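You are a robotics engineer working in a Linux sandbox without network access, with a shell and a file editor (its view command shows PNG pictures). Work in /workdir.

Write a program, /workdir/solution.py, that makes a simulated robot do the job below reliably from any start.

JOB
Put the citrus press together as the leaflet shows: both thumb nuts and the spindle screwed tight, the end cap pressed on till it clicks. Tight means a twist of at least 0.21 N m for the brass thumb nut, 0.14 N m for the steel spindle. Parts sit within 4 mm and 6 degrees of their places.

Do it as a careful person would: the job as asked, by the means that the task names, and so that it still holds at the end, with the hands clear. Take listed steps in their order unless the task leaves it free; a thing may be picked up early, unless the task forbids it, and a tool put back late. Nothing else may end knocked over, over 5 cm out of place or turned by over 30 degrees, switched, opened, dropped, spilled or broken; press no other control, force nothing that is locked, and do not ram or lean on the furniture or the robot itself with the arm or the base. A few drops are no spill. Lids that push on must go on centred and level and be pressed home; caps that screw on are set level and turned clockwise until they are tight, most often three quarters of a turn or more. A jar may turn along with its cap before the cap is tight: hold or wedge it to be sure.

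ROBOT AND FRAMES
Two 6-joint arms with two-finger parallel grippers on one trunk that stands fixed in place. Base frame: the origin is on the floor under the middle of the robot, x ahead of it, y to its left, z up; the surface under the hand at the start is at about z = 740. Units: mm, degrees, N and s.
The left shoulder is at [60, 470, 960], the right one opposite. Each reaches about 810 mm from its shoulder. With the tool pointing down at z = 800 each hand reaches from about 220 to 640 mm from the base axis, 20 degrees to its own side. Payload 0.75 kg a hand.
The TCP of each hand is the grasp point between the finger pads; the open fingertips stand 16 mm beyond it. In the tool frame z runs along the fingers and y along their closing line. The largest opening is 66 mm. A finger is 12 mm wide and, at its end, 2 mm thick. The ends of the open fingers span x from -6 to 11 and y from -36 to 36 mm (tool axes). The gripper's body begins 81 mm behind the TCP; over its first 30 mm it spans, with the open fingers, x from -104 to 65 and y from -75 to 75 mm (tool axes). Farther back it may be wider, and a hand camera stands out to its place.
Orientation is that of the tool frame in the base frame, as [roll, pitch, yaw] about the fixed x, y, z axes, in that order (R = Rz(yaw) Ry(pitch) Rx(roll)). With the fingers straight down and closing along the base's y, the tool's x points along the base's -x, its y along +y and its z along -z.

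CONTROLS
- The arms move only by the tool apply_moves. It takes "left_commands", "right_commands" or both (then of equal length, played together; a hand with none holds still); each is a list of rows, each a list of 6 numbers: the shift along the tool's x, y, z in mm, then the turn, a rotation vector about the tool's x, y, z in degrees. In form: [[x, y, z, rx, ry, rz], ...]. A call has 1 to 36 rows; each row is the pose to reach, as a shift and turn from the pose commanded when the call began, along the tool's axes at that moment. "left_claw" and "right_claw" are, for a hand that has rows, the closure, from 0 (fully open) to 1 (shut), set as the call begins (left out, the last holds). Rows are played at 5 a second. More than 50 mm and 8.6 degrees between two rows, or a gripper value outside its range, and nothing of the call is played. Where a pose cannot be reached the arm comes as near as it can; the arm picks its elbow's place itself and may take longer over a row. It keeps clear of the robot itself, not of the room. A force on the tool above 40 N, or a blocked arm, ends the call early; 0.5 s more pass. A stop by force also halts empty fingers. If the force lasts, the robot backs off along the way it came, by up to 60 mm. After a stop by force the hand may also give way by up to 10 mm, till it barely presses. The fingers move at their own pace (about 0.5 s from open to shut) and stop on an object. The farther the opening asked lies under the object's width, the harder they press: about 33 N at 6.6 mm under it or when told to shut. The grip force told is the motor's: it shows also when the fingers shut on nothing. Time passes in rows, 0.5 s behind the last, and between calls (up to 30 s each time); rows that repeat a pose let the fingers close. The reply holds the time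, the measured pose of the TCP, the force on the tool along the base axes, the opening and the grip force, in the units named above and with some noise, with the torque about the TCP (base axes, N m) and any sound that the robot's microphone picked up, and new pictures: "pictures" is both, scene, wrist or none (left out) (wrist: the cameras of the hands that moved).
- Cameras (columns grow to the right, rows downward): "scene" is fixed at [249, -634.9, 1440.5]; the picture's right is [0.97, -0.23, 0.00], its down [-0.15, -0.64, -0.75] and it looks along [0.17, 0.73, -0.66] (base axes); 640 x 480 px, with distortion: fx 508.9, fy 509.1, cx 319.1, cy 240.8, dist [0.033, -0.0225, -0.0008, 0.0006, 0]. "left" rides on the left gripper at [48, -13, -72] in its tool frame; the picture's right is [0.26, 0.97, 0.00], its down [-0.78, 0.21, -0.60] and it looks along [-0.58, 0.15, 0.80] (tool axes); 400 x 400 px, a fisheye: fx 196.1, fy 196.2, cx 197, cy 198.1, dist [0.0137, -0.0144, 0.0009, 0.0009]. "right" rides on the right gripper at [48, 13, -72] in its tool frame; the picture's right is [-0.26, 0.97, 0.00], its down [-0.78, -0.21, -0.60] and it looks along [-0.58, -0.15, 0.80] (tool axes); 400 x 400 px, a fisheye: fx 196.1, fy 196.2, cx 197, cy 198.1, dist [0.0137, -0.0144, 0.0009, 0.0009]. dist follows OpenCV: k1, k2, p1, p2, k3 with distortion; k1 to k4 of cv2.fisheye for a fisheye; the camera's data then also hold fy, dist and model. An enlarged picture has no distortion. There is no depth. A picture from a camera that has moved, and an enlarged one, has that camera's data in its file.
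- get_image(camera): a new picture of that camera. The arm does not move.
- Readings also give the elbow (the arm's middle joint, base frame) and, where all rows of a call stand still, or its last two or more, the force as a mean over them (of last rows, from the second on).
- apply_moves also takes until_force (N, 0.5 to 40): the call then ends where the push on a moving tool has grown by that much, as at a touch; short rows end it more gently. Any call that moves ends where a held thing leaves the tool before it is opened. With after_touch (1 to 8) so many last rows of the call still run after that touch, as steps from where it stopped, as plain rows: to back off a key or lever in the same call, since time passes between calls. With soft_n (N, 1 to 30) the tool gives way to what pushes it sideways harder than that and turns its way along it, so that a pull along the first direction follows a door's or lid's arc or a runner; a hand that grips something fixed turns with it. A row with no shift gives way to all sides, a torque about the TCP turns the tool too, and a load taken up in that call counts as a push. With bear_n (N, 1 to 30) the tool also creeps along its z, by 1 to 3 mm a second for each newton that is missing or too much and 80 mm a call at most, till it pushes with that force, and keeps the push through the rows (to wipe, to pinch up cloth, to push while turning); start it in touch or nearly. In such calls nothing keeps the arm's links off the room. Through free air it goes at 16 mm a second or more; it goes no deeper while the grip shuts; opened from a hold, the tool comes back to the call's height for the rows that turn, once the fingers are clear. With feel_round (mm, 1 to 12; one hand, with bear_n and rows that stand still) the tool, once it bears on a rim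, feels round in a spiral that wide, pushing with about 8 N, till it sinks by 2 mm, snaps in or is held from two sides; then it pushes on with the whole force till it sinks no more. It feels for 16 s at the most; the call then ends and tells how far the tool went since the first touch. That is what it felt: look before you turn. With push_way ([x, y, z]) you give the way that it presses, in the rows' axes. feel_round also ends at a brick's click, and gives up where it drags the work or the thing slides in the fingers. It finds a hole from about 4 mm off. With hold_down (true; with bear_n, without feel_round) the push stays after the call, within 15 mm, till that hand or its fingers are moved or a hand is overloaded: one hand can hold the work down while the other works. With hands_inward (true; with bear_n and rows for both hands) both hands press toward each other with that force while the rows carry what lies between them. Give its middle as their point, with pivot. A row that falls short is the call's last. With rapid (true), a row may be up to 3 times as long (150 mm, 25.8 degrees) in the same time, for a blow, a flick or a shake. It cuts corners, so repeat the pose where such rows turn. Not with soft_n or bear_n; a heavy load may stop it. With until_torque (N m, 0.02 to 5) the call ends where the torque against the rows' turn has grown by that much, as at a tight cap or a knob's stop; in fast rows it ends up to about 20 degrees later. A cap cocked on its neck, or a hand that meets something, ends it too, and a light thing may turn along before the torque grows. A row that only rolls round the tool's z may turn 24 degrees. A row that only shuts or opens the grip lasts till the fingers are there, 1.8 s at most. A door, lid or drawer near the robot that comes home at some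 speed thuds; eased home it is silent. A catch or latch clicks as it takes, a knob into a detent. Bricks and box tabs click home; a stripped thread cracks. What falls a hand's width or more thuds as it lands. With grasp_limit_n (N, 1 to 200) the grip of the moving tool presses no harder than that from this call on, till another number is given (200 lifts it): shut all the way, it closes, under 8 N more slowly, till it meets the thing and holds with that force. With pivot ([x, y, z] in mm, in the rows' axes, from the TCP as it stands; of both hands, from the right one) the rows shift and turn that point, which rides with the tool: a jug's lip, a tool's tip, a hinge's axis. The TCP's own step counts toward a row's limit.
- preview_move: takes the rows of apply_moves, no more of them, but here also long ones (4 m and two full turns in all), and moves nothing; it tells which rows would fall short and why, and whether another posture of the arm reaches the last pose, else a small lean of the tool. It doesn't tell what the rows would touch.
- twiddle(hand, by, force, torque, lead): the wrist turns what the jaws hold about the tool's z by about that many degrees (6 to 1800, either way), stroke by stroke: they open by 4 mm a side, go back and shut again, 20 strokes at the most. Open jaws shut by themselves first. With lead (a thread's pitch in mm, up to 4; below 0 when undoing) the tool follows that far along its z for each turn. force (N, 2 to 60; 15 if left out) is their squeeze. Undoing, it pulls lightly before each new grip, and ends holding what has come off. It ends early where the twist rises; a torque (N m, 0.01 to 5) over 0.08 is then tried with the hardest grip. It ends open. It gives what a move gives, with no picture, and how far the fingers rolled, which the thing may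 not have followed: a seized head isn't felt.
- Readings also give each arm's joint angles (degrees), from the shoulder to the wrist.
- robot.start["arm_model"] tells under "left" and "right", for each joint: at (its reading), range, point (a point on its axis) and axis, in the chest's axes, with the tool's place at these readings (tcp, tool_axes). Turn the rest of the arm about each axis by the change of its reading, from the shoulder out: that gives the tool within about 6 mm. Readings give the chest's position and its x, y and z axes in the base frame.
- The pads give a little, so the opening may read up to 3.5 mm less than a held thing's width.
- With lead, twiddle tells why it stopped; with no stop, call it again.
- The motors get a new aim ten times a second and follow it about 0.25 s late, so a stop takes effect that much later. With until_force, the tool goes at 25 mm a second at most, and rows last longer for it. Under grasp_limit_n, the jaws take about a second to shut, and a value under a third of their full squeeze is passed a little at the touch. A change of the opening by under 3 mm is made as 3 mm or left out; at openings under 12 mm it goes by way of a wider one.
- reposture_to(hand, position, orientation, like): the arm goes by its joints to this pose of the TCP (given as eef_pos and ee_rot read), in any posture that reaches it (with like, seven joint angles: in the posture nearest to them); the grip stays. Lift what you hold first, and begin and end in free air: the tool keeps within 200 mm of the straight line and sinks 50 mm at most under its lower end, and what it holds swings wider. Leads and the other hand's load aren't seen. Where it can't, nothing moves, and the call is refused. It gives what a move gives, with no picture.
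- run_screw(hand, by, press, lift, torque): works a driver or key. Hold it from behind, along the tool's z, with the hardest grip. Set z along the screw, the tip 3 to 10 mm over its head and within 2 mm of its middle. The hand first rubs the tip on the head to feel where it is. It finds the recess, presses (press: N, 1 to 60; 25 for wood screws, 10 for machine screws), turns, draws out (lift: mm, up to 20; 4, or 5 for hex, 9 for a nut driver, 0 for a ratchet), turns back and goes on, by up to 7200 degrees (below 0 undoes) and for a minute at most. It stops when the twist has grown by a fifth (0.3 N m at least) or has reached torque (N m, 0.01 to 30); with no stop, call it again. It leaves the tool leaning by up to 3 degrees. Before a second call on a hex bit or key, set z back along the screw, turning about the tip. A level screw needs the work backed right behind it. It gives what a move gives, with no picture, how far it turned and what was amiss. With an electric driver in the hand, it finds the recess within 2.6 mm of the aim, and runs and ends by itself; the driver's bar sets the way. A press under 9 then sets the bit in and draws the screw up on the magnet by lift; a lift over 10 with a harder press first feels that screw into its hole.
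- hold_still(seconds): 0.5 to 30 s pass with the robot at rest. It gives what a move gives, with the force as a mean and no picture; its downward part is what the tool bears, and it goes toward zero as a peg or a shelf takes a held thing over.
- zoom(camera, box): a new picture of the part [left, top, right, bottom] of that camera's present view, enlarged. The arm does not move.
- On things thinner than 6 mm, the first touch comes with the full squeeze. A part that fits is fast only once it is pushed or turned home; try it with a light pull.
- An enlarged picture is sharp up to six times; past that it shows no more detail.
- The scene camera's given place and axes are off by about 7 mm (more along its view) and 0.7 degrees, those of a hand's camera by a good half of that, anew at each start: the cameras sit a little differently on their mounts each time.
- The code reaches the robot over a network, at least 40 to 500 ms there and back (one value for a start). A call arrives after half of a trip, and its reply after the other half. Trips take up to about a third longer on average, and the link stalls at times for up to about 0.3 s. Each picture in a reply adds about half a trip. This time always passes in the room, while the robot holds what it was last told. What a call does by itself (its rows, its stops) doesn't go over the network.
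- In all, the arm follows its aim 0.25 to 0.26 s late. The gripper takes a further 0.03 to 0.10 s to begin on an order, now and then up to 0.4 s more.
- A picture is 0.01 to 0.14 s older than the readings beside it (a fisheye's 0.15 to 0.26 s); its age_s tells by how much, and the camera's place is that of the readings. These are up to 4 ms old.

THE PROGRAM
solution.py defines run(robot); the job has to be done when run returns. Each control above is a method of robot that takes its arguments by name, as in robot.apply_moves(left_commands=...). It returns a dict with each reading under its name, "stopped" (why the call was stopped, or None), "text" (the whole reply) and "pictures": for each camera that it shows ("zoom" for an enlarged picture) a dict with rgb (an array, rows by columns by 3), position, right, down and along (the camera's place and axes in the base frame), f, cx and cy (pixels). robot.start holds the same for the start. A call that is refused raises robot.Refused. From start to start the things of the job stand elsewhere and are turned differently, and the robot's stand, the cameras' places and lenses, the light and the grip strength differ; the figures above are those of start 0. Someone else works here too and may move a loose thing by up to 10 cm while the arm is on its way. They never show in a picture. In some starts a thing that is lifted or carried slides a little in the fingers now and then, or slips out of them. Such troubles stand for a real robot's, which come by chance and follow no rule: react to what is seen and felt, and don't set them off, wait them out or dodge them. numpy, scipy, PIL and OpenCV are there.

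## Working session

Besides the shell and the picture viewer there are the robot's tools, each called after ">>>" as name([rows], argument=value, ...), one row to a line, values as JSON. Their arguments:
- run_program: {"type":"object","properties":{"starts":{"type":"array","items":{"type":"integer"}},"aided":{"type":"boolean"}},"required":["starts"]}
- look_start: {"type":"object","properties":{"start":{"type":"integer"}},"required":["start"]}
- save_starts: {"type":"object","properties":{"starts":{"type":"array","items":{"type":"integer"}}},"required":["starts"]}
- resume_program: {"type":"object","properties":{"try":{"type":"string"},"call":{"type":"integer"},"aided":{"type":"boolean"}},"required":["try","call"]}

Start 0 reads:
time_s: 0.0
left_eef_pos: [367.2, 196.9, 1015.3]
left_ee_rot: [179.5, -0.7, 179.9]
left_ft_force: [0.0, 0.0, -0.9]
left_ft_torque: [0.0, 0.04, -0.06]
left_finger_gap: 66.1
left_grasp_force: 0.1
left_joint angles: [41.6, 11.0, 0.0, 84.4, 0.1, 85.5, 41.4]
left_elbow: [146.0, 393.0, 1243.0]
right_eef_pos: [339.8, -92.7, 967.7]
right_ee_rot: [-179.2, -0.5, -179.7]
right_ft_force: [0.4, 0.8, -0.3]
right_ft_torque: [0.02, 0.02, 0.0]
right_finger_gap: 66.1
right_grasp_force: 0.1
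right_joint angles: [53.4, 23.9, 0.0, 74.3, 0.0, 82.8, 53.1]
right_elbow: [164.9, -329.0, 1210.0]
chest position: [0.1, -0.0, 960.0]
chest axes: [[1.0, 0.0004, 0.0], [-0.0004, 1.0, 0.0], [0.0, 0.0, 1.0]]
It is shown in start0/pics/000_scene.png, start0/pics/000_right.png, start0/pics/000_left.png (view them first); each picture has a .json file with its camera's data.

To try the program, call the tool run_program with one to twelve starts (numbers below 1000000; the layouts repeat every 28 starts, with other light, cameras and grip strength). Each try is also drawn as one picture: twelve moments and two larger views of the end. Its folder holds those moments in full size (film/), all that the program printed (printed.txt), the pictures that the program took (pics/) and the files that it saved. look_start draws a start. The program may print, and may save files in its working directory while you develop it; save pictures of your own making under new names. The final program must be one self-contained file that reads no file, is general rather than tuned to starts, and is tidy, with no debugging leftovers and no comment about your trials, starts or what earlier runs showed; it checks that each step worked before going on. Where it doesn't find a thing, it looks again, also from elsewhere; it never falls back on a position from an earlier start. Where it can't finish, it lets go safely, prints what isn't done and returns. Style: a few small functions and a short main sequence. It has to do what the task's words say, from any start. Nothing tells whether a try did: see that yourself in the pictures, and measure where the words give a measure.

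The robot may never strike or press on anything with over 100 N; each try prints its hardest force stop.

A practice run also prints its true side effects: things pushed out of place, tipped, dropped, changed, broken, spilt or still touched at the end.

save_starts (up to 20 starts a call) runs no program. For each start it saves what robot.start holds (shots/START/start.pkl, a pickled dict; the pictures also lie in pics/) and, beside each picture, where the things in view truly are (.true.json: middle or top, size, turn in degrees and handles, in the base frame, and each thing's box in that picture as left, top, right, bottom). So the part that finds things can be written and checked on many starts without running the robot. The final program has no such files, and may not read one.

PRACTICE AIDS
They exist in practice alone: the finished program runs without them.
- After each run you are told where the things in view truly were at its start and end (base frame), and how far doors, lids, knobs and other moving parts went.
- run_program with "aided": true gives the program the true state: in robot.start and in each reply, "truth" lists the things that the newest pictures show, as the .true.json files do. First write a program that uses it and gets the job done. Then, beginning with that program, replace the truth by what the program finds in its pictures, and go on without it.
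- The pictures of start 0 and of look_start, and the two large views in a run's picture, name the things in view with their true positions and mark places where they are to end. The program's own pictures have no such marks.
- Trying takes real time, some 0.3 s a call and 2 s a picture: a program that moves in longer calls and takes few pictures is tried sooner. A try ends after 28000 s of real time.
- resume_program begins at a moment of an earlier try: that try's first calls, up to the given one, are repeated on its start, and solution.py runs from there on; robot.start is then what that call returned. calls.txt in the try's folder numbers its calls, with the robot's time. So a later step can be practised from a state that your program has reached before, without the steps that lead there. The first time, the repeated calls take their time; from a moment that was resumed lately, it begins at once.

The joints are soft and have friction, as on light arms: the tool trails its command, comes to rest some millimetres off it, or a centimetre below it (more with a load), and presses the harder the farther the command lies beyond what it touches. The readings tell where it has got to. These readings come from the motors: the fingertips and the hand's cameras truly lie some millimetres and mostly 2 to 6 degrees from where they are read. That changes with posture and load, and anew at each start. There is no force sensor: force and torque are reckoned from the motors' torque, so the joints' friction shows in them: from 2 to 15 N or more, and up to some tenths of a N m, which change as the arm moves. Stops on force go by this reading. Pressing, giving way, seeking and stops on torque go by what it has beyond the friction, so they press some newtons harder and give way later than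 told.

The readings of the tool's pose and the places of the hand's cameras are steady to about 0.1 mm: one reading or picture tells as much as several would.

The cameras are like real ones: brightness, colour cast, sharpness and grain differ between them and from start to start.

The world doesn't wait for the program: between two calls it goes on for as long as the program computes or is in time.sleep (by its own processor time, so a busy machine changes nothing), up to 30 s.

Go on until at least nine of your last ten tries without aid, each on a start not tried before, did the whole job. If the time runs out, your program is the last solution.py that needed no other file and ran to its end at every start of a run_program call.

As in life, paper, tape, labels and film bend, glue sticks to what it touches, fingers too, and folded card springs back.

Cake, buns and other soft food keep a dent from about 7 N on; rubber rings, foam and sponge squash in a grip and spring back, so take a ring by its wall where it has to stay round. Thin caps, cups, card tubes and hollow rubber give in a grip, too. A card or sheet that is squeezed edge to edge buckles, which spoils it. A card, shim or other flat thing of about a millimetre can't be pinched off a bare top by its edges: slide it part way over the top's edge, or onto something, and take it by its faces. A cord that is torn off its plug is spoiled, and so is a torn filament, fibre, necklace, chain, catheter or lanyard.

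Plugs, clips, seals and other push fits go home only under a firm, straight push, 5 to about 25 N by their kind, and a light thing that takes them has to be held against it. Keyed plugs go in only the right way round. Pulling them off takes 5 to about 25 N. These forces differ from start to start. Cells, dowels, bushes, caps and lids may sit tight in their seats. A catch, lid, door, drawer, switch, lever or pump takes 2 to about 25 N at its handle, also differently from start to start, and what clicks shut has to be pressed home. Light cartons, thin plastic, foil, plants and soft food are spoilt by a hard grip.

```bash
cd /workdir; ls -laR . | head -50; cat start0/pics/*.json; nproc; free -g; python3 -V
```

```text
.:
total 16
drwxr-xr-x  4 agent agent 4096 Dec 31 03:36 .
drwxr-xr-x 22 root  root  4096 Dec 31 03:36 ..
drwxr-xr-x  2 agent agent 4096 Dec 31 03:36 pics
drwxr-xr-x  3 agent agent 4096 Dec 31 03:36 start0

./pics:
total 8
drwxr-xr-x 2 agent agent 4096 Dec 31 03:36 .
drwxr-xr-x 4 agent agent 4096 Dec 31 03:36 ..

./start0:
total 12
drwxr-xr-x 3 agent agent 4096 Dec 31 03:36 .
drwxr-xr-x 4 agent agent 4096 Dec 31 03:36 ..
drwxr-xr-x 2 agent agent 4096 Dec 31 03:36 pics

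./start0/pics:
total 1000
drwxr-xr-x 2 agent agent   4096 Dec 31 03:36 .
drwxr-xr-x 3 agent agent   4096 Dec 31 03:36 ..
-rw-r--r-- 1 agent agent    269 Jan  1  1970 000_left.json
-rw-r--r-- 1 agent agent 237604 Jan  1  1970 000_left.png
-rw-r--r-- 1 agent agent    274 Jan  1  1970 000_right.json
-rw-r--r-- 1 agent agent 266615 Jan  1  1970 000_right.png
-rw-r--r-- 1 agent agent    275 Jan  1  1970 000_scene.json
-rw-r--r-- 1 agent agent 488955 Jan  1  1970 000_scene.png
{"position": [319.4, 184.1, 1088.8], "right": [-0.2533, 0.9673, 0.011], "down": [0.783, 0.1983, 0.5895], "along": [0.5681, 0.158, -0.8077], "f": 196.1, "cx": 197.0, "cy": 198.1, "fy": 196.2, "dist": [0.0137, -0.0144, 0.0009, 0.0009], "model": "fisheye", "age_s": 0.196}{"position": [291.3, -79.1, 1040.7], "right": [0.2514, 0.9677, -0.0159], "down": [0.7823, -0.1935, 0.5921], "along": [0.5699, -0.1613, -0.8057], "f": 196.1, "cx": 197.0, "cy": 198.1, "fy": 196.2, "dist": [0.0137, -0.0144, 0.0009, 0.0009], "model": "fisheye", "age_s": 0.246}{"position": [249.0, -634.9, 1440.5], "right": [0.9735, -0.2286, 0.0], "down": [-0.1512, -0.6438, -0.7501], "along": [0.1715, 0.7303, -0.6613], "f": 508.9, "cx": 319.1, "cy": 240.8, "fy": 509.1, "dist": [0.033, -0.0225, -0.0008, 0.0006, 0], "model": "radial", "age_s": 0.037}2
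               total        used        free      shared  buff/cache   available
Mem:               3           0           3           0           0           3
Swap:              0           0           0
Python 3.13.15
```

View /workdir/start0/pics/000_scene.png

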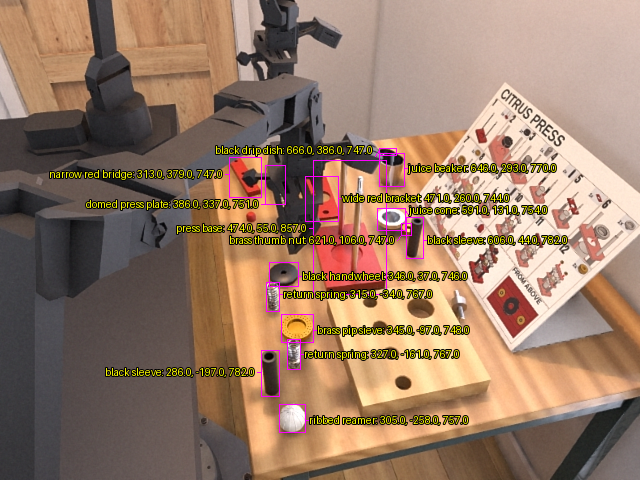

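View /workdir/start0/pics/000_right.png

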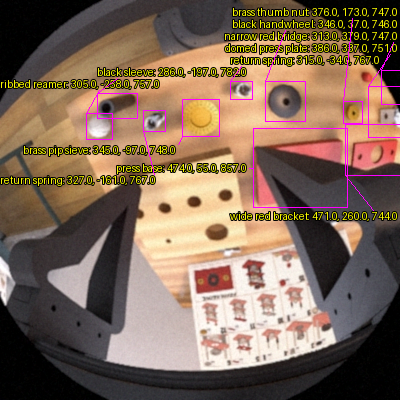

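View /workdir/start0/pics/000_left.png

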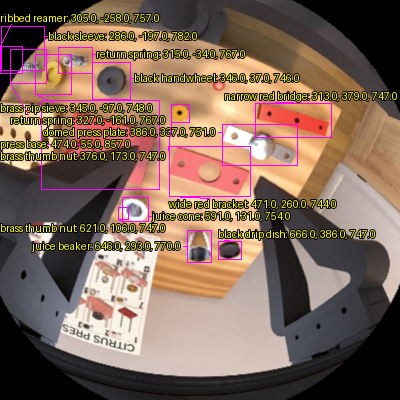

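>>> save_starts(starts=[0,1,2,3,4,5,6,7,8,9,10,11,12,13,14,15,16,17,18,19])

```text
shots/0: start.pkl, pics/000_scene.true.json, pics/000_right.true.json, pics/000_left.true.json
shots/1: start.pkl, pics/000_scene.true.json, pics/000_right.true.json, pics/000_left.true.json
shots/2: start.pkl, pics/000_scene.true.json, pics/000_right.true.json, pics/000_left.true.json
shots/3: start.pkl, pics/000_scene.true.json, pics/000_right.true.json, pics/000_left.true.json
shots/4: start.pkl, pics/000_scene.true.json, pics/000_right.true.json, pics/000_left.true.json
shots/5: start.pkl, pics/000_scene.true.json, pics/000_right.true.json, pics/000_left.true.json
shots/6: start.pkl, pics/000_scene.true.json, pics/000_right.true.json, pics/000_left.true.json
shots/7: start.pkl, pics/000_scene.true.json, pics/000_right.true.json, pics/000_left.true.json
shots/8: start.pkl, pics/000_scene.true.json, pics/000_right.true.json, pics/000_left.true.json
shots/9: start.pkl, pics/000_scene.true.json, pics/000_right.true.json, pics/000_left.true.json
shots/10: start.pkl, pics/000_scene.true.json, pics/000_right.true.json, pics/000_left.true.json
shots/11: start.pkl, pics/000_scene.true.json, pics/000_right.true.json, pics/000_left.true.json
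shots/12: start.pkl, pics/000_scene.true.json, pics/000_right.true.json, pics/000_left.true.json
shots/13: start.pkl, pics/000_scene.true.json, pics/000_right.true.json, pics/000_left.true.json
shots/14: start.pkl, pics/000_scene.true.json, pics/000_right.true.json, pics/000_left.true.json
shots/15: start.pkl, pics/000_scene.true.json, pics/000_right.true.json, pics/000_left.true.json
shots/16: start.pkl, pics/000_scene.true.json, pics/000_right.true.json, pics/000_left.true.json
shots/17: start.pkl, pics/000_scene.true.json, pics/000_right.true.json, pics/000_left.true.json
shots/18: start.pkl, pics/000_scene.true.json, pics/000_right.true.json, pics/000_left.true.json
shots/19: start.pkl, pics/000_scene.true.json, pics/000_right.true.json, pics/000_left.true.json
```

```bash
cd /workdir; cat > solution.py <<'E'
import numpy as np
from PIL import Image
def run(robot):
    print({k:v for k,v in robot.start.items() if k!='pictures'})
    for i,b in enumerate([[420,70,640,360],[460,80,570,190],[530,130,640,240],[430,150,540,260],[500,200,610,310],[460,250,570,360],[300,140,440,300],[320,270,500,420]]):
        r=robot.zoom(camera='scene',box=b)
        print(r['text'])
        print({k:v for k,v in r['pictures']['zoom'].items() if k!='rgb'}, r['pictures']['zoom']['rgb'].shape)
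E
```

```text
(no output)
```

>>> run_program(starts=[0], aided=true)

```text
start 0: the program ran to its end; ended at 1 s after 8 calls; force stops 0; side effects: none; picture: runs/002_start0/film.png
truly, at the start (base frame, mm): press base middle [474.0, 55.0, 857.0], turned 87.0 degrees; black drip dish middle [666.0, 386.0, 747.0], turned -69.0 degrees; juice beaker middle [646.0, 293.0, 770.0], turned -106.0 degrees; wide red bracket middle [471.0, 260.0, 744.0], turned 88.0 degrees; juice cone middle [591.0, 131.0, 754.0], turned 58.0 degrees; brass pip sieve middle [345.0, -97.0, 748.0], turned 73.0 degrees; ribbed reamer middle [305.0, -258.0, 757.0], turned -51.0 degrees; black sleeve middle [286.0, -197.0, 782.0], turned 165.0 degrees; return spring middle [327.0, -161.0, 767.0], turned 99.0 degrees; black sleeve middle [606.0, 44.0, 782.0], turned 102.0 degrees; return spring middle [315.0, -34.0, 767.0], turned 42.0 degrees; domed press plate middle [386.0, 337.0, 751.0], turned -90.0 degrees; narrow red bridge middle [313.0, 379.0, 747.0], turned 101.0 degrees; black handwheel middle [346.0, 37.0, 746.0], turned -61.0 degrees; brass thumb nut middle [621.0, 106.0, 747.0], turned 21.0 degrees; brass thumb nut middle [376.0, 173.0, 747.0], turned -86.0 degrees
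truly, at the end (base frame, mm): press base middle [474.0, 55.0, 857.0], turned 87.0 degrees; black drip dish middle [666.0, 386.0, 747.0], turned -69.0 degrees; juice beaker middle [646.0, 293.0, 770.0], turned -106.0 degrees; wide red bracket middle [471.0, 260.0, 744.0], turned 88.0 degrees; juice cone middle [591.0, 131.0, 754.0], turned 58.0 degrees; brass pip sieve middle [345.0, -97.0, 748.0], turned 73.0 degrees; ribbed reamer middle [305.0, -258.0, 757.0], turned -51.0 degrees; black sleeve middle [286.0, -197.0, 782.0], turned 165.0 degrees; return spring middle [327.0, -161.0, 767.0], turned 99.0 degrees; black sleeve middle [606.0, 44.0, 782.0], turned 102.0 degrees; return spring middle [315.0, -34.0, 767.0], turned 42.0 degrees; domed press plate middle [386.0, 337.0, 751.0], turned -90.0 degrees; narrow red bridge middle [313.0, 379.0, 747.0], turned 101.0 degrees; black handwheel middle [346.0, 37.0, 746.0], turned -61.0 degrees; brass thumb nut middle [621.0, 106.0, 747.0], turned 21.0 degrees; brass thumb nut middle [376.0, 173.0, 747.0], turned -86.0 degrees
 False], 'tcp': [339.8, -92.8, 7.7], 'tool_axes': [[-0.9999, -0.0049, 0.0094], [-0.005, 0.9999, -0.0136], [-0.0093, -0.0136, -0.9999]]}}}
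1.66 times; it has an f, cx and cy of its own
{'position': array([ 249. , -634.9, 1440.5]), 'right': array([ 0.9735, -0.2286,  0.    ]), 'down': array([-0.1512, -0.6438, -0.7501]), 'along': array([ 0.1715,  0.7303, -0.6613]), 'f': 846.3, 'cx': 106.9, 'cy': 282.3, 'age_s': 0.044} (480, 640, 3)
4.39 times; it has an f, cx and cy of its own
{'position': array([ 249. , -634.9, 1440.5]), 'right': array([ 0.9735, -0.2286,  0.    ]), 'down': array([-0.1512, -0.6438, -0.7501]), 'along': array([ 0.1715,  0.7303, -0.6613]), 'f': 2233.2, 'cx': -533.5, 'cy': 700.7, 'age_s': 0.024} (480, 640, 3)
4.39 times; it has an f, cx and cy of its own
{'position': array([ 249. , -634.9, 1440.5]), 'right': array([ 0.9735, -0.2286,  0.    ]), 'down': array([-0.1512, -0.6438, -0.7501]), 'along': array([ 0.1715,  0.7303, -0.6613]), 'f': 2234.9, 'cx': -767.7, 'cy': 482.7, 'age_s': 0.038} (480, 640, 3)
4.38 times; it has an f, cx and cy of its own
{'position': array([ 249. , -634.9, 1440.5]), 'right': array([ 0.9735, -0.2286,  0.    ]), 'down': array([-0.1512, -0.6438, -0.7501]), 'along': array([ 0.1715,  0.7303, -0.6613]), 'f': 2228.3, 'cx': -402.9, 'cy': 396.1, 'age_s': 0.028} (480, 640, 3)
4.39 times; it has an f, cx and cy of its own
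{'position': array([ 249. , -634.9, 1440.5]), 'right': array([ 0.9735, -0.2286,  0.    ]), 'down': array([-0.1512, -0.6438, -0.7501]), 'along': array([ 0.1715,  0.7303, -0.6613]), 'f': 2231.6, 'cx': -706.9, 'cy': 177.7, 'age_s': 0.042} (480, 640, 3)
4.38 times; it has an f, cx and cy of its own
{'position': array([ 249. , -634.9, 1440.5]), 'right': array([ 0.9735, -0.2286,  0.    ]), 'down': array([-0.1512, -0.6438, -0.7501]), 'along': array([ 0.1715,  0.7303, -0.6613]), 'f': 2229.9, 'cx': -533.1, 'cy': -40.5, 'age_s': 0.045} (480, 640, 3)
3.01 times; it has an f, cx and cy of its own
{'position': array([ 249. , -634.9, 1440.5]), 'right': array([ 0.9735, -0.2286,  0.    ]), 'down': array([-0.1512, -0.6438, -0.7501]), 'along': array([ 0.1715,  0.7303, -0.6613]), 'f': 1529.5, 'cx': 167.3, 'cy': 302.1, 'age_s': 0.026} (480, 640, 3)
3.21 times; it has an f, cx and cy of its own
{'position': array([ 249. , -634.9, 1440.5]), 'right': array([ 0.9735, -0.2286,  0.    ]), 'down': array([-0.1512, -0.6438, -0.7501]), 'along': array([ 0.1715,  0.7303, -0.6613]), 'f': 1633.6, 'cx': 29.3, 'cy': -93.5, 'age_s': 0.04} (480, 640, 3)
```

```bash
cd /workdir; ls -R runs | head -60; cat runs/002_start0/printed.txt | head -c 9000; cat runs/002_start0/calls.txt
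```

```text
runs:
002_start0

runs/002_start0:
calls.txt
film
film.png
pics
printed.txt
solution.py

runs/002_start0/film:
00_0s.png
01_0s.png
02_0s.png
03_0s.png
04_0s.png
05_0s.png
06_1s.png
07_1s.png
08_1s.png
09_1s.png
10_1s.png
11_1s.png

runs/002_start0/pics:
000_left.json
000_left.png
000_right.json
000_right.png
000_scene.json
000_scene.png
001_zoom.json
001_zoom.png
002_zoom.json
002_zoom.png
003_zoom.json
003_zoom.png
004_zoom.json
004_zoom.png
005_zoom.json
005_zoom.png
006_zoom.json
006_zoom.png
007_zoom.json
007_zoom.png
008_zoom.json
008_zoom.png
{'stopped': None, 'text': 'time_s: 0.0\nleft_eef_pos: [367.2, 196.9, 1015.3]\nleft_ee_rot: [179.5, -0.7, 179.9]\nleft_ft_force: [0.0, 0.0, -0.9]\nleft_ft_torque: [0.0, 0.04, -0.06]\nleft_finger_gap: 66.1\nleft_grasp_force: 0.1\nleft_joint angles: [41.6, 11.0, 0.0, 84.4, 0.1, 85.5, 41.4]\nleft_elbow: [146.0, 393.0, 1243.0]\nright_eef_pos: [339.8, -92.7, 967.7]\nright_ee_rot: [-179.2, -0.5, -179.7]\nright_ft_force: [0.4, 0.8, -0.3]\nright_ft_torque: [0.02, 0.02, 0.0]\nright_finger_gap: 66.1\nright_grasp_force: 0.1\nright_joint angles: [53.4, 23.9, 0.0, 74.3, 0.0, 82.8, 53.1]\nright_elbow: [164.9, -329.0, 1210.0]\nchest position: [0.1, -0.0, 960.0]\nchest axes: [[1.0, 0.0004, 0.0], [-0.0004, 1.0, 0.0], [0.0, 0.0, 1.0]]', 'time_s': 0.0, 'left_eef_pos': [367.2, 196.9, 1015.3], 'left_ee_rot': [179.5, -0.7, 179.9], 'left_ft_force': [0.0, 0.0, -0.9], 'left_ft_torque': [0.0, 0.04, -0.06], 'left_finger_gap': 66.1, 'left_grasp_force': 0.1, 'left_joint angles': [41.6, 11.0, 0.0, 84.4, 0.1, 85.5, 41.4], 'left_elbow': [146.0, 393.0, 1243.0], 'right_eef_pos': [339.8, -92.7, 967.7], 'right_ee_rot': [-179.2, -0.5, -179.7], 'right_ft_force': [0.4, 0.8, -0.3], 'right_ft_torque': [0.02, 0.02, 0.0], 'right_finger_gap': 66.1, 'right_grasp_force':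 0.1, 'right_joint angles': [53.4, 23.9, 0.0, 74.3, 0.0, 82.8, 53.1], 'right_elbow': [164.9, -329.0, 1210.0], 'chest position': [0.1, -0.0, 960.0], 'chest axes': [[1.0, 0.0004, 0.0], [-0.0004, 1.0, 0.0], [0.0, 0.0, 1.0]], 'truth': [{'name': 'press base', 'centre': [474.0, 55.0, 857.0], 'size': [170.0, 110.0, 235.0], 'yaw': 87.0, 'tilt': 0, 'foot_top_z': [740.0, 975.0]}, {'name': 'black drip dish', 'centre': [666.0, 386.0, 747.0], 'size': [58.0, 58.0, 14.0], 'yaw': -69.0, 'tilt': 0, 'foot_top_z': [740.0, 754.0]}, {'name': 'juice beaker', 'centre': [646.0, 293.0, 770.0], 'size': [56.0, 56.0, 60.0], 'yaw': -106.0, 'tilt': 0, 'foot_top_z': [740.0, 800.0]}, {'name': 'wide red bracket', 'centre': [471.0, 260.0, 744.0], 'size': [152.0, 58.0, 8.0], 'yaw': 88.0, 'tilt': 0, 'foot_top_z': [740.0, 748.0]}, {'name': 'juice cone', 'centre': [591.0, 131.0, 754.0], 'size': [58.0, 58.0, 29.0], 'yaw': 58.0, 'tilt': 0, 'foot_top_z': [740.0, 769.0]}, {'name': 'brass pip sieve', 'centre': [345.0, -97.0, 748.0], 'size': [54.0, 54.0, 16.0], 'yaw': 73.0, 'tilt': 0, 'foot_top_z': [740.0, 756.0]}, {'name': 'ribbed reamer', 'centre': [305.0, -258.0, 757.0], 'size': [37.0, 37.0, 35.0], 'yaw': -51.0, 'tilt': 0, 'foot_top_z': [740.0, 775.0]}, {'name': 'black sleeve', 'centre': [286.0, -197.0, 782.0], 'size': [22.0, 22.0, 85.0], 'yaw': 165.0, 'tilt': 0, 'foot_top_z': [740.0, 825.0]}, {'name': 'return spring', 'centre': [327.0, -161.0, 767.0], 'size': [20.0, 20.0, 55.0], 'yaw': 99.0, 'tilt': 0, 'foot_top_z': [740.0, 795.0]}, {'name': 'black sleeve', 'centre': [606.0, 44.0, 782.0], 'size': [22.0, 22.0, 85.0], 'yaw': 102.0, 'tilt': 0, 'foot_top_z': [740.0, 825.0]}, {'name': 'return spring', 'centre': [315.0, -34.0, 767.0], 'size': [20.0, 20.0, 55.0], 'yaw': 42.0, 'tilt': 0, 'foot_top_z': [740.0, 795.0]},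 {'name': 'domed press plate', 'centre': [386.0, 337.0, 751.0], 'size': [152.0, 56.0, 22.0], 'yaw': -90.0, 'tilt': 0, 'foot_top_z': [740.0, 762.0]}, {'name': 'narrow red bridge', 'centre': [313.0, 379.0, 747.0], 'size': [152.0, 30.0, 14.0], 'yaw': 101.0, 'tilt': 0, 'foot_top_z': [740.0, 754.0]}, {'name': 'black handwheel', 'centre': [346.0, 37.0, 746.0], 'size': [56.0, 56.0, 12.0], 'yaw': -61.0, 'tilt': 0, 'foot_top_z': [740.0, 752.0]}, {'name': 'brass thumb nut', 'centre': [621.0, 106.0, 747.0], 'size': [30.0, 30.0, 15.0], 'yaw': 21.0, 'tilt': 0, 'foot_top_z': [740.0, 755.0]}, {'name': 'brass thumb nut', 'centre': [376.0, 173.0, 747.0], 'size': [30.0, 30.0, 15.0], 'yaw': -86.0, 'tilt': 0, 'foot_top_z': [740.0, 755.0]}], 'arm_model': {'left': {'at': [41.6, 10.99, 0.0, 84.39, 0.11, 85.48, 41.42], 'range': [[-175.0, 175.0], [-104.0, 70.0], [0.0, 0.0], [2.0, 178.0], [-175.0, 175.0], [-105.0, 126.0], [-175.0, 175.0]], 'point': [[60.0, 470.0, -48.0], [60.0, 470.0, 0.0], [60.0, 470.0, 0.0], [146.5, 393.2, 283.1], [295.4, 261.0, 264.4], [369.8, 194.9, 255.0], [368.5, 195.8, 150.3]], 'axis': [[0.0, 0.0, -1.0], [0.6639, 0.7478, 0.0], [0.0, 0.0, 0.0], [0.6639, 0.7478, 0.0], [-0.7445, 0.661, 0.0938], [0.6638, 0.7479, -0.0018], [0.0125, -0.0086, 0.9999]], 'slides': [False, False, False, False, False, False, False], 'tcp': [367.4, 196.7, 55.3], 'tool_axes': [[-0.9999, 0.0021, 0.0117], [0.0022, 1.0, 0.0086], [-0.0117, 0.0086, -0.9999]]}, 'right': {'at': [53.44, 23.92, 0.0, 74.26, 0.0, 82.8, 53.12], 'range': [[-175.0, 175.0], [-104.0, 70.0], [0.0, 0.0], [2.0, 178.0], [-175.0, 175.0], [-105.0, 126.0], [-175.0, 175.0]], 'point': [[60.0, -470.0, -48.1], [60.0, -470.0, 0.0], [60.0, -470.0, 0.0], [164.9, -328.6, 250.1], [282.8, -169.6, 221.7], [341.7, -90.0, 207.5], [340.7, -91.5, 102.7]],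 'axis': [[0.0, 0.0, 1.0], [-0.8033, 0.5956, 0.0], [0.0, 0.0, 0.0], [-0.8033, 0.5956, 0.0], [0.5896, 0.7951, -0.1421], [-0.8033, 0.5956, 0.0], [-0.0101, -0.0136, -0.9999]], 'slides': [False, False, False, False, False, False, False], 'tcp': [339.8, -92.8, 7.7], 'tool_axes': [[-0.9999, -0.0049, 0.0094], [-0.005, 0.9999, -0.0136], [-0.0093, -0.0136, -0.9999]]}}}
1.66 times; it has an f, cx and cy of its own
{'position': array([ 249. , -634.9, 1440.5]), 'right': array([ 0.9735, -0.2286,  0.    ]), 'down': array([-0.1512, -0.6438, -0.7501]), 'along': array([ 0.1715,  0.7303, -0.6613]), 'f': 846.3, 'cx': 106.9, 'cy': 282.3, 'age_s': 0.044} (480, 640, 3)
4.39 times; it has an f, cx and cy of its own
{'position': array([ 249. , -634.9, 1440.5]), 'right': array([ 0.9735, -0.2286,  0.    ]), 'down': array([-0.1512, -0.6438, -0.7501]), 'along': array([ 0.1715,  0.7303, -0.6613]), 'f': 2233.2, 'cx': -533.5, 'cy': 700.7, 'age_s': 0.024} (480, 640, 3)
4.39 times; it has an f, cx and cy of its own
{'position': array([ 249. , -634.9, 1440.5]), 'right': array([ 0.9735, -0.2286,  0.    ]), 'down': array([-0.1512, -0.6438, -0.7501]), 'along': array([ 0.1715,  0.7303, -0.6613]), 'f': 2234.9, 'cx': -767.7, 'cy': 482.7, 'age_s': 0.038} (480, 640, 3)
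4.38 times; it has an f, cx and cy of its own
{'position': array([ 249. , -634.9, 1440.5]), 'right': array([ 0.9735, -0.2286,  0.    ]), 'down': array([-0.1512, -0.6438, -0.7501]), 'along': array([ 0.1715,  0.7303, -0.6613]), 'f': 2228.3, 'cx': -402.9, 'cy': 396.1, 'age_s': 0.028} (480, 640, 3)
4.39 times; it has an f, cx and cy of its own
{'position': array([ 249. , -634.9, 1440.5]), 'right': array([ 0.9735, -0.2286,  0.    ]), 'down': array([-0.1512, -0.6438, -0.7501]), 'along': array([ 0.1715,  0.7303, -0.6613]), 'f': 2231.6, 'cx': -706.9, 'cy': 177.7, 'age_s': 0.042} (480, 640, 3)
4.38 times; it has an f, cx and cy of its own
{'position': array([ 249. , -634.9, 1440.5]), 'right': array([ 0.9735, -0.2286,  0.    ]), 'down': array([-0.1512, -0.6438, -0.7501]), 'along': array([ 0.1715,  0.7303, -0.6613]), 'f': 2229.9, 'cx': -533.1, 'cy': -40.5, 'age_s': 0.045} (480, 640, 3)
3.01 times; it has an f, cx and cy of its own
{'position': array([ 249. , -634.9, 1440.5]), 'right': array([ 0.9735, -0.2286,  0.    ]), 'down': array([-0.1512, -0.6438, -0.7501]), 'along': array([ 0.1715,  0.7303, -0.6613]), 'f': 1529.5, 'cx': 167.3, 'cy': 302.1, 'age_s': 0.026} (480, 640, 3)
3.21 times; it has an f, cx and cy of its own
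{'position': array([ 249. , -634.9, 1440.5]), 'right': array([ 0.9735, -0.2286,  0.    ]), 'down': array([-0.1512, -0.6438, -0.7501]), 'along': array([ 0.1715,  0.7303, -0.6613]), 'f': 1633.6, 'cx': 29.3, 'cy': -93.5, 'age_s': 0.04} (480, 640, 3)
1 0.0 s zoom
2 0.1 s zoom
3 0.2 s zoom
4 0.3 s zoom
5 0.4 s zoom
6 0.4 s zoom
7 0.5 s zoom
8 0.6 s zoom
```

View /workdir/runs/002_start0/film.png

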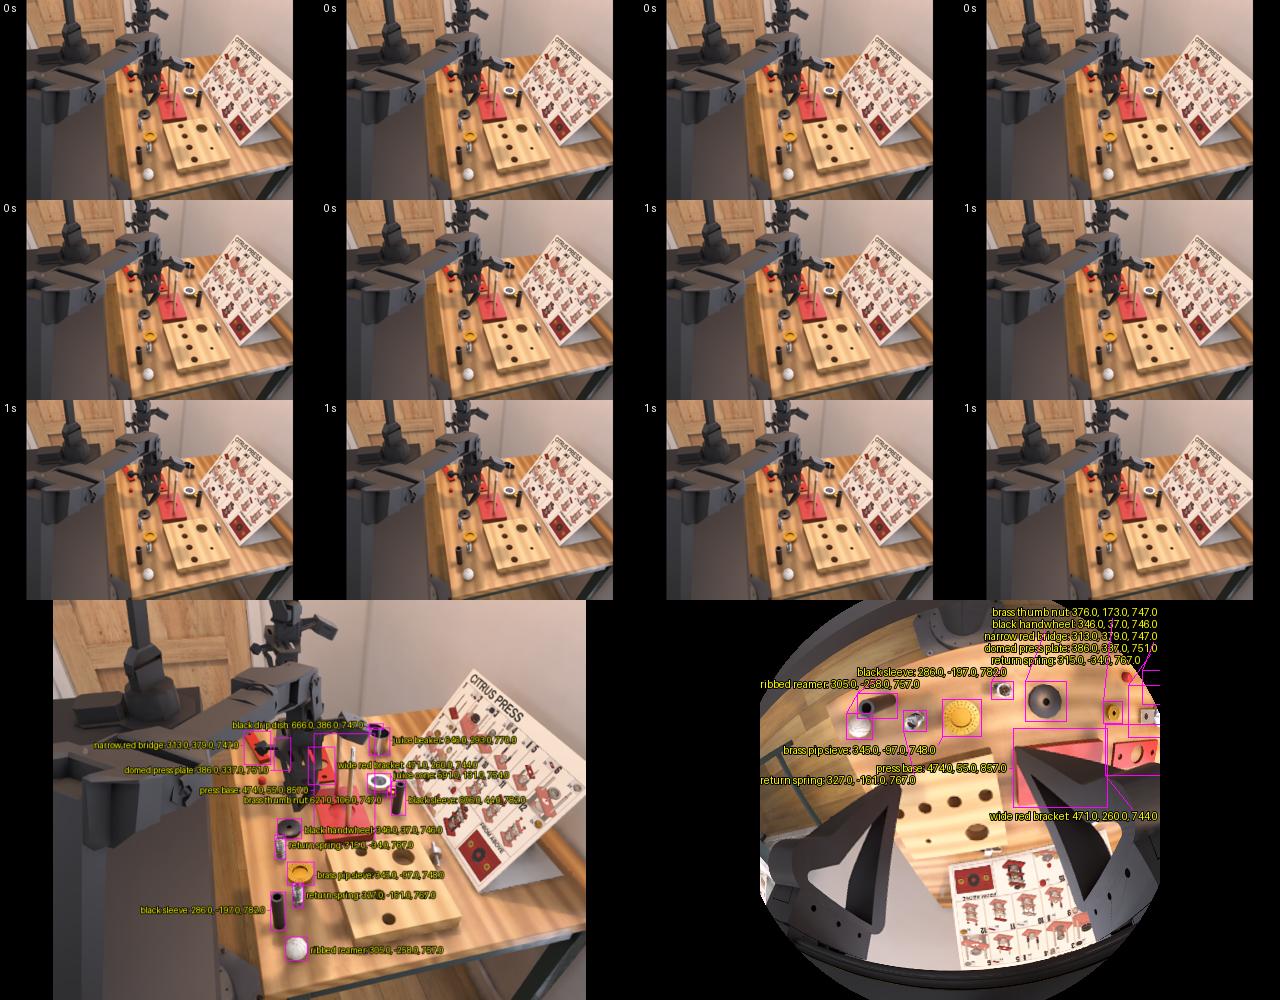

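```bash
cd /workdir; cat > mont.py <<'E'
import sys
from PIL import Image
def mont(files,out,cols=2,scale=1.0):
    ims=[Image.open(f).convert('RGB') for f in files]
    ims=[i.resize((int(i.width*scale),int(i.height*scale)),Image.LANCZOS) for i in ims]
    w=max(i.width for i in ims);h=max(i.height for i in ims)
    rows=(len(ims)+cols-1)//cols
    M=Image.new('RGB',(w*cols,h*rows))
    for k,i in enumerate(ims): M.paste(i,((k%cols)*w,(k//cols)*h))
    M.save(out)
if __name__=='__main__':
    mont(sys.argv[4:],sys.argv[1],int(sys.argv[2]),float(sys.argv[3]))
E
mkdir -p v; P=runs/002_start0/pics; python3 mont.py v/a.png 2 1 $P/00[1-6]_zoom.png;  python3 mont.py v/b.png 2 1 $P/00[78]_zoom.png; python3 -c "
import importlib
for m in 'numpy scipy cv2 PIL torch sklearn skimage matplotlib numba mujoco'.split():
    try: print(m, importlib.import_module(m).__version__)
    except Exception as e: print(m,'no')
"; which gcc g++ cc
```

```text
numpy 2.3.5
scipy 1.16.1
cv2 4.12.0
PIL 12.3.0
torch no
sklearn no
skimage no
matplotlib no
numba no
mujoco 3.10.0which: no gcc in (/usr/local/sbin:/usr/local/bin:/usr/sbin:/usr/bin:/sbin:/bin)
which: no g++ in (/usr/local/sbin:/usr/local/bin:/usr/sbin:/usr/bin:/sbin:/bin)
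which: no cc in (/usr/local/sbin:/usr/local/bin:/usr/sbin:/usr/bin:/sbin:/bin)
```

View /workdir/v/a.png

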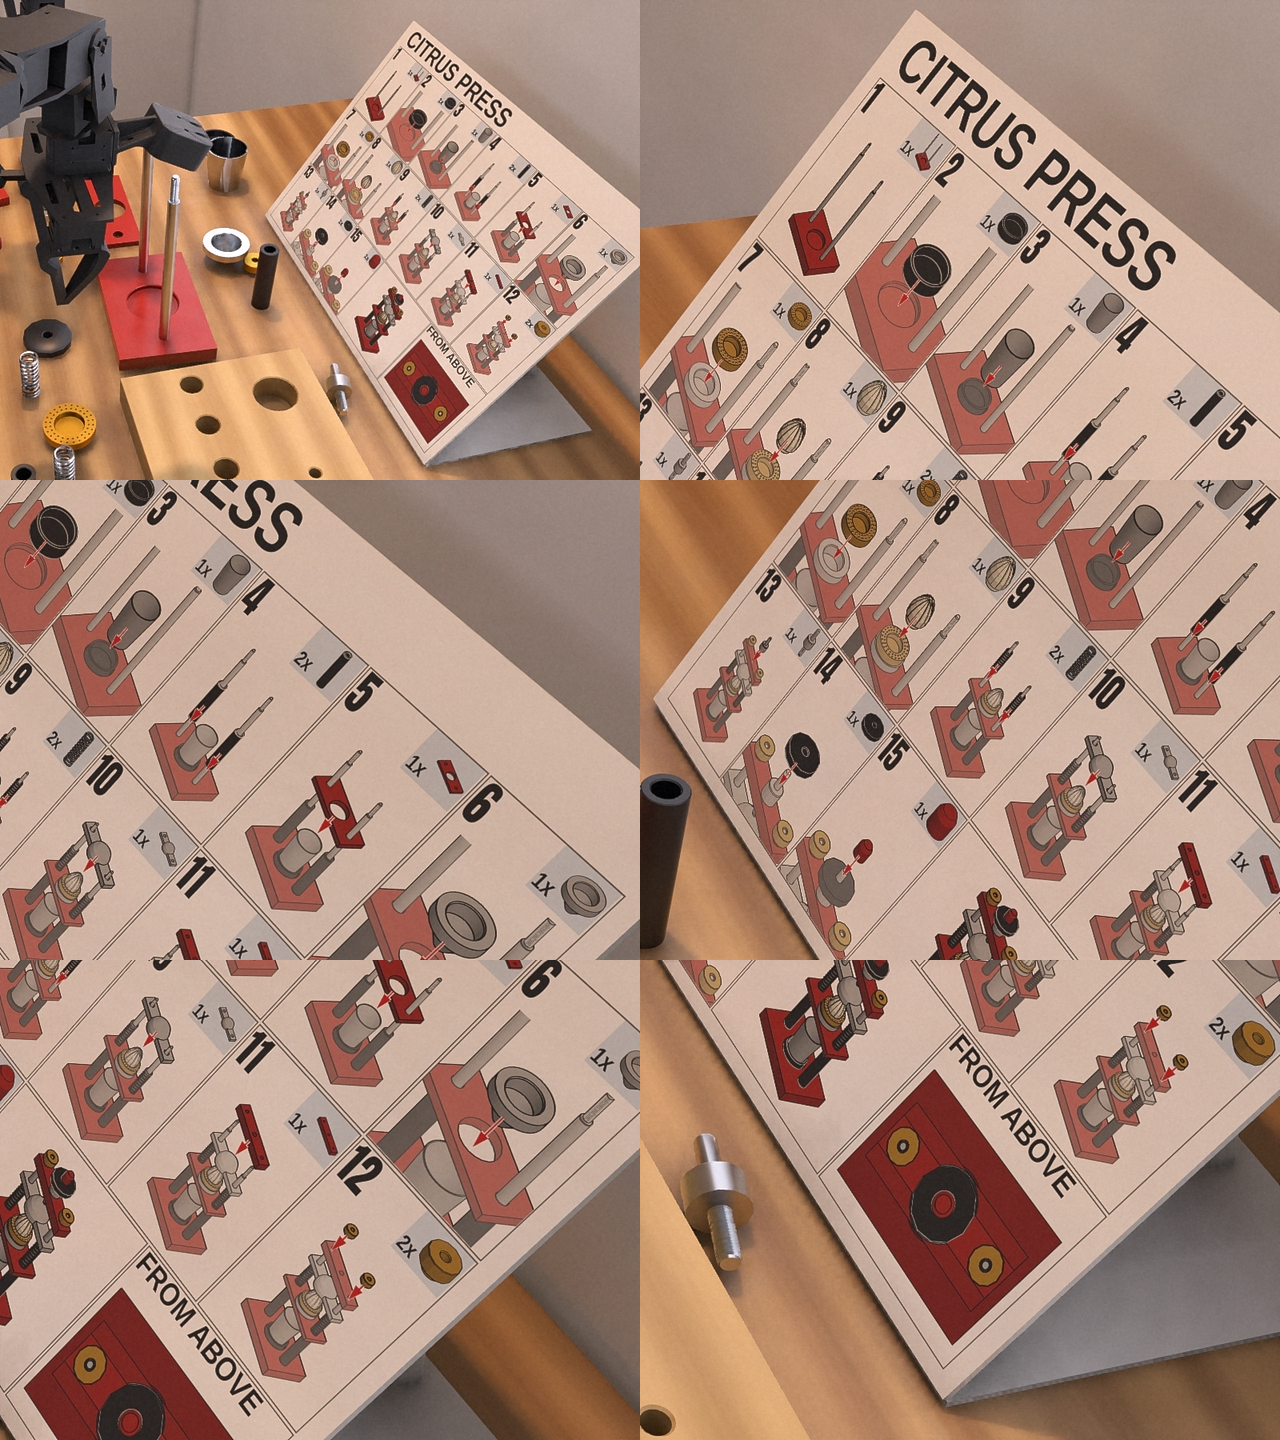

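View /workdir/v/b.png

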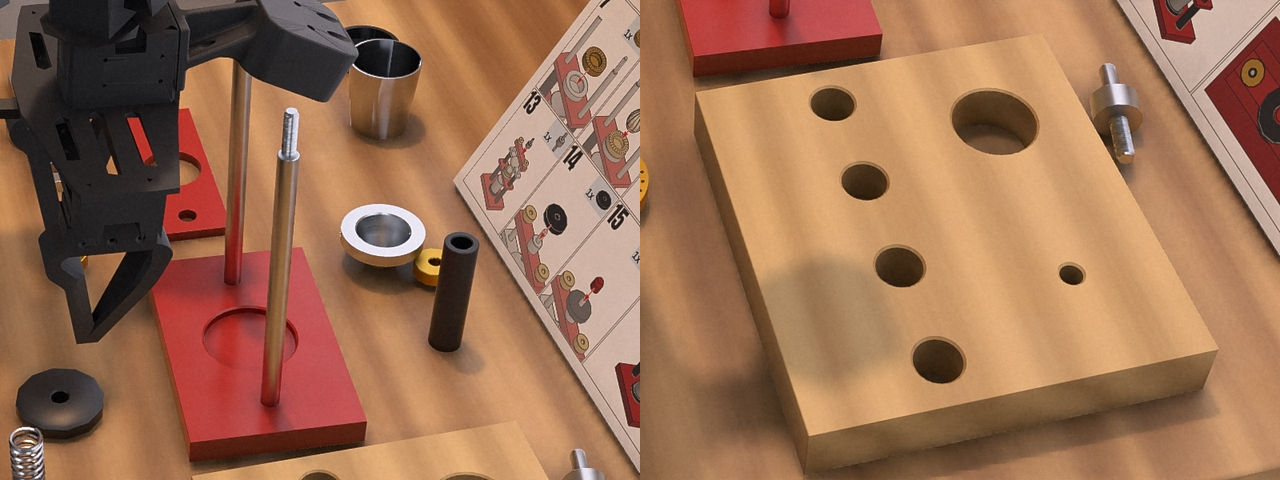

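```bash
cd /workdir; ls shots/1/pics; cat shots/1/pics/000_scene.true.json; python3 mont.py v/a.png 3 1 $(for i in 0 1 2 3 4 5 6 7 8; do echo shots/$i/pics/000_scene.png; done); python3 mont.py v/b.png 3 1 $(for i in 9 10 11 12 13 14 15 16 17; do echo shots/$i/pics/000_scene.png; done)
```

```text
000_left.json
000_left.png
000_left.true.json
000_right.json
000_right.png
000_right.true.json
000_scene.json
000_scene.png
000_scene.true.json
{"time_s": 0.0, "things": [{"name": "press base", "centre": [449.0, 123.0, 857.0], "size": [170.0, 110.0, 235.0], "yaw": -88.0, "tilt": 0, "foot_top_z": [740.0, 975.0], "box": [240, 162, 312, 314]}, {"name": "black drip dish", "centre": [628.0, 314.0, 747.0], "size": [58.0, 58.0, 14.0], "yaw": -85.0, "tilt": 0, "foot_top_z": [740.0, 754.0], "box": [134, 326, 170, 358]}, {"name": "juice beaker", "centre": [708.0, 296.0, 770.0], "size": [56.0, 56.0, 60.0], "yaw": 82.0, "tilt": 0, "foot_top_z": [740.0, 800.0], "box": [89, 295, 128, 340]}, {"name": "wide red bracket", "centre": [539.0, 308.0, 744.0], "size": [152.0, 58.0, 8.0], "yaw": -92.0, "tilt": 0, "foot_top_z": [740.0, 748.0], "box": [169, 311, 234, 388]}, {"name": "juice cone", "centre": [352.0, -39.0, 754.0], "size": [58.0, 58.0, 29.0], "yaw": -156.0, "tilt": 0, "foot_top_z": [740.0, 769.0], "box": [325, 218, 351, 238]}, {"name": "brass pip sieve", "centre": [295.0, -163.0, 748.0], "size": [54.0, 54.0, 16.0], "yaw": -110.0, "tilt": 0, "foot_top_z": [740.0, 756.0], "box": [358, 195, 380, 211]}, {"name": "ribbed reamer", "centre": [314.0, -246.0, 757.0], "size": [37.0, 37.0, 35.0], "yaw": -56.0, "tilt": 0, "foot_top_z": [740.0, 775.0], "box": [356, 175, 371, 191]}, {"name": "black sleeve", "centre": [642.0, -131.0, 782.0], "size": [22.0, 22.0, 85.0], "yaw": 98.0, "tilt": 0, "foot_top_z":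 [740.0, 825.0], "box": [216, 169, 230, 204]}, {"name": "return spring", "centre": [519.0, -287.0, 767.0], "size": [20.0, 20.0, 55.0], "yaw": 11.0, "tilt": 0, "foot_top_z": [740.0, 795.0], "box": [283, 153, 291, 165]}, {"name": "black sleeve", "centre": [548.0, -28.0, 782.0], "size": [22.0, 22.0, 85.0], "yaw": 60.0, "tilt": 0, "foot_top_z": [740.0, 825.0], "box": [243, 197, 257, 234]}, {"name": "return spring", "centre": [385.0, -222.0, 767.0], "size": [20.0, 20.0, 55.0], "yaw": 22.0, "tilt": 0, "foot_top_z": [740.0, 795.0], "box": [331, 170, 339, 193]}, {"name": "domed press plate", "centre": [381.0, 322.0, 751.0], "size": [152.0, 56.0, 22.0], "yaw": -88.0, "tilt": 0, "foot_top_z": [740.0, 762.0], "box": [274, 327, 309, 407]}, {"name": "narrow red bridge", "centre": [299.0, 342.0, 747.0], "size": [152.0, 30.0, 14.0], "yaw": -78.0, "tilt": 0, "foot_top_z": [740.0, 754.0], "box": [328, 340, 354, 427]}, {"name": "black handwheel", "centre": [336.0, 193.0, 746.0], "size": [56.0, 56.0, 12.0], "yaw": 79.0, "tilt": 0, "foot_top_z": [740.0, 752.0], "box": [315, 299, 345, 323]}, {"name": "brass thumb nut", "centre": [357.0, 115.0, 747.0], "size": [30.0, 30.0, 15.0], "yaw": 83.0, "tilt": 0, "foot_top_z": [740.0, 755.0], "box": [318, 273, 333, 286]}, {"name": "brass thumb nut", "centre": [546.0, 162.0, 747.0], "size": [30.0, 30.0, 15.0], "yaw": 58.0, "tilt": 0, "foot_top_z": [740.0, 755.0], "box": [218, 278, 233, 292]}]}
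```

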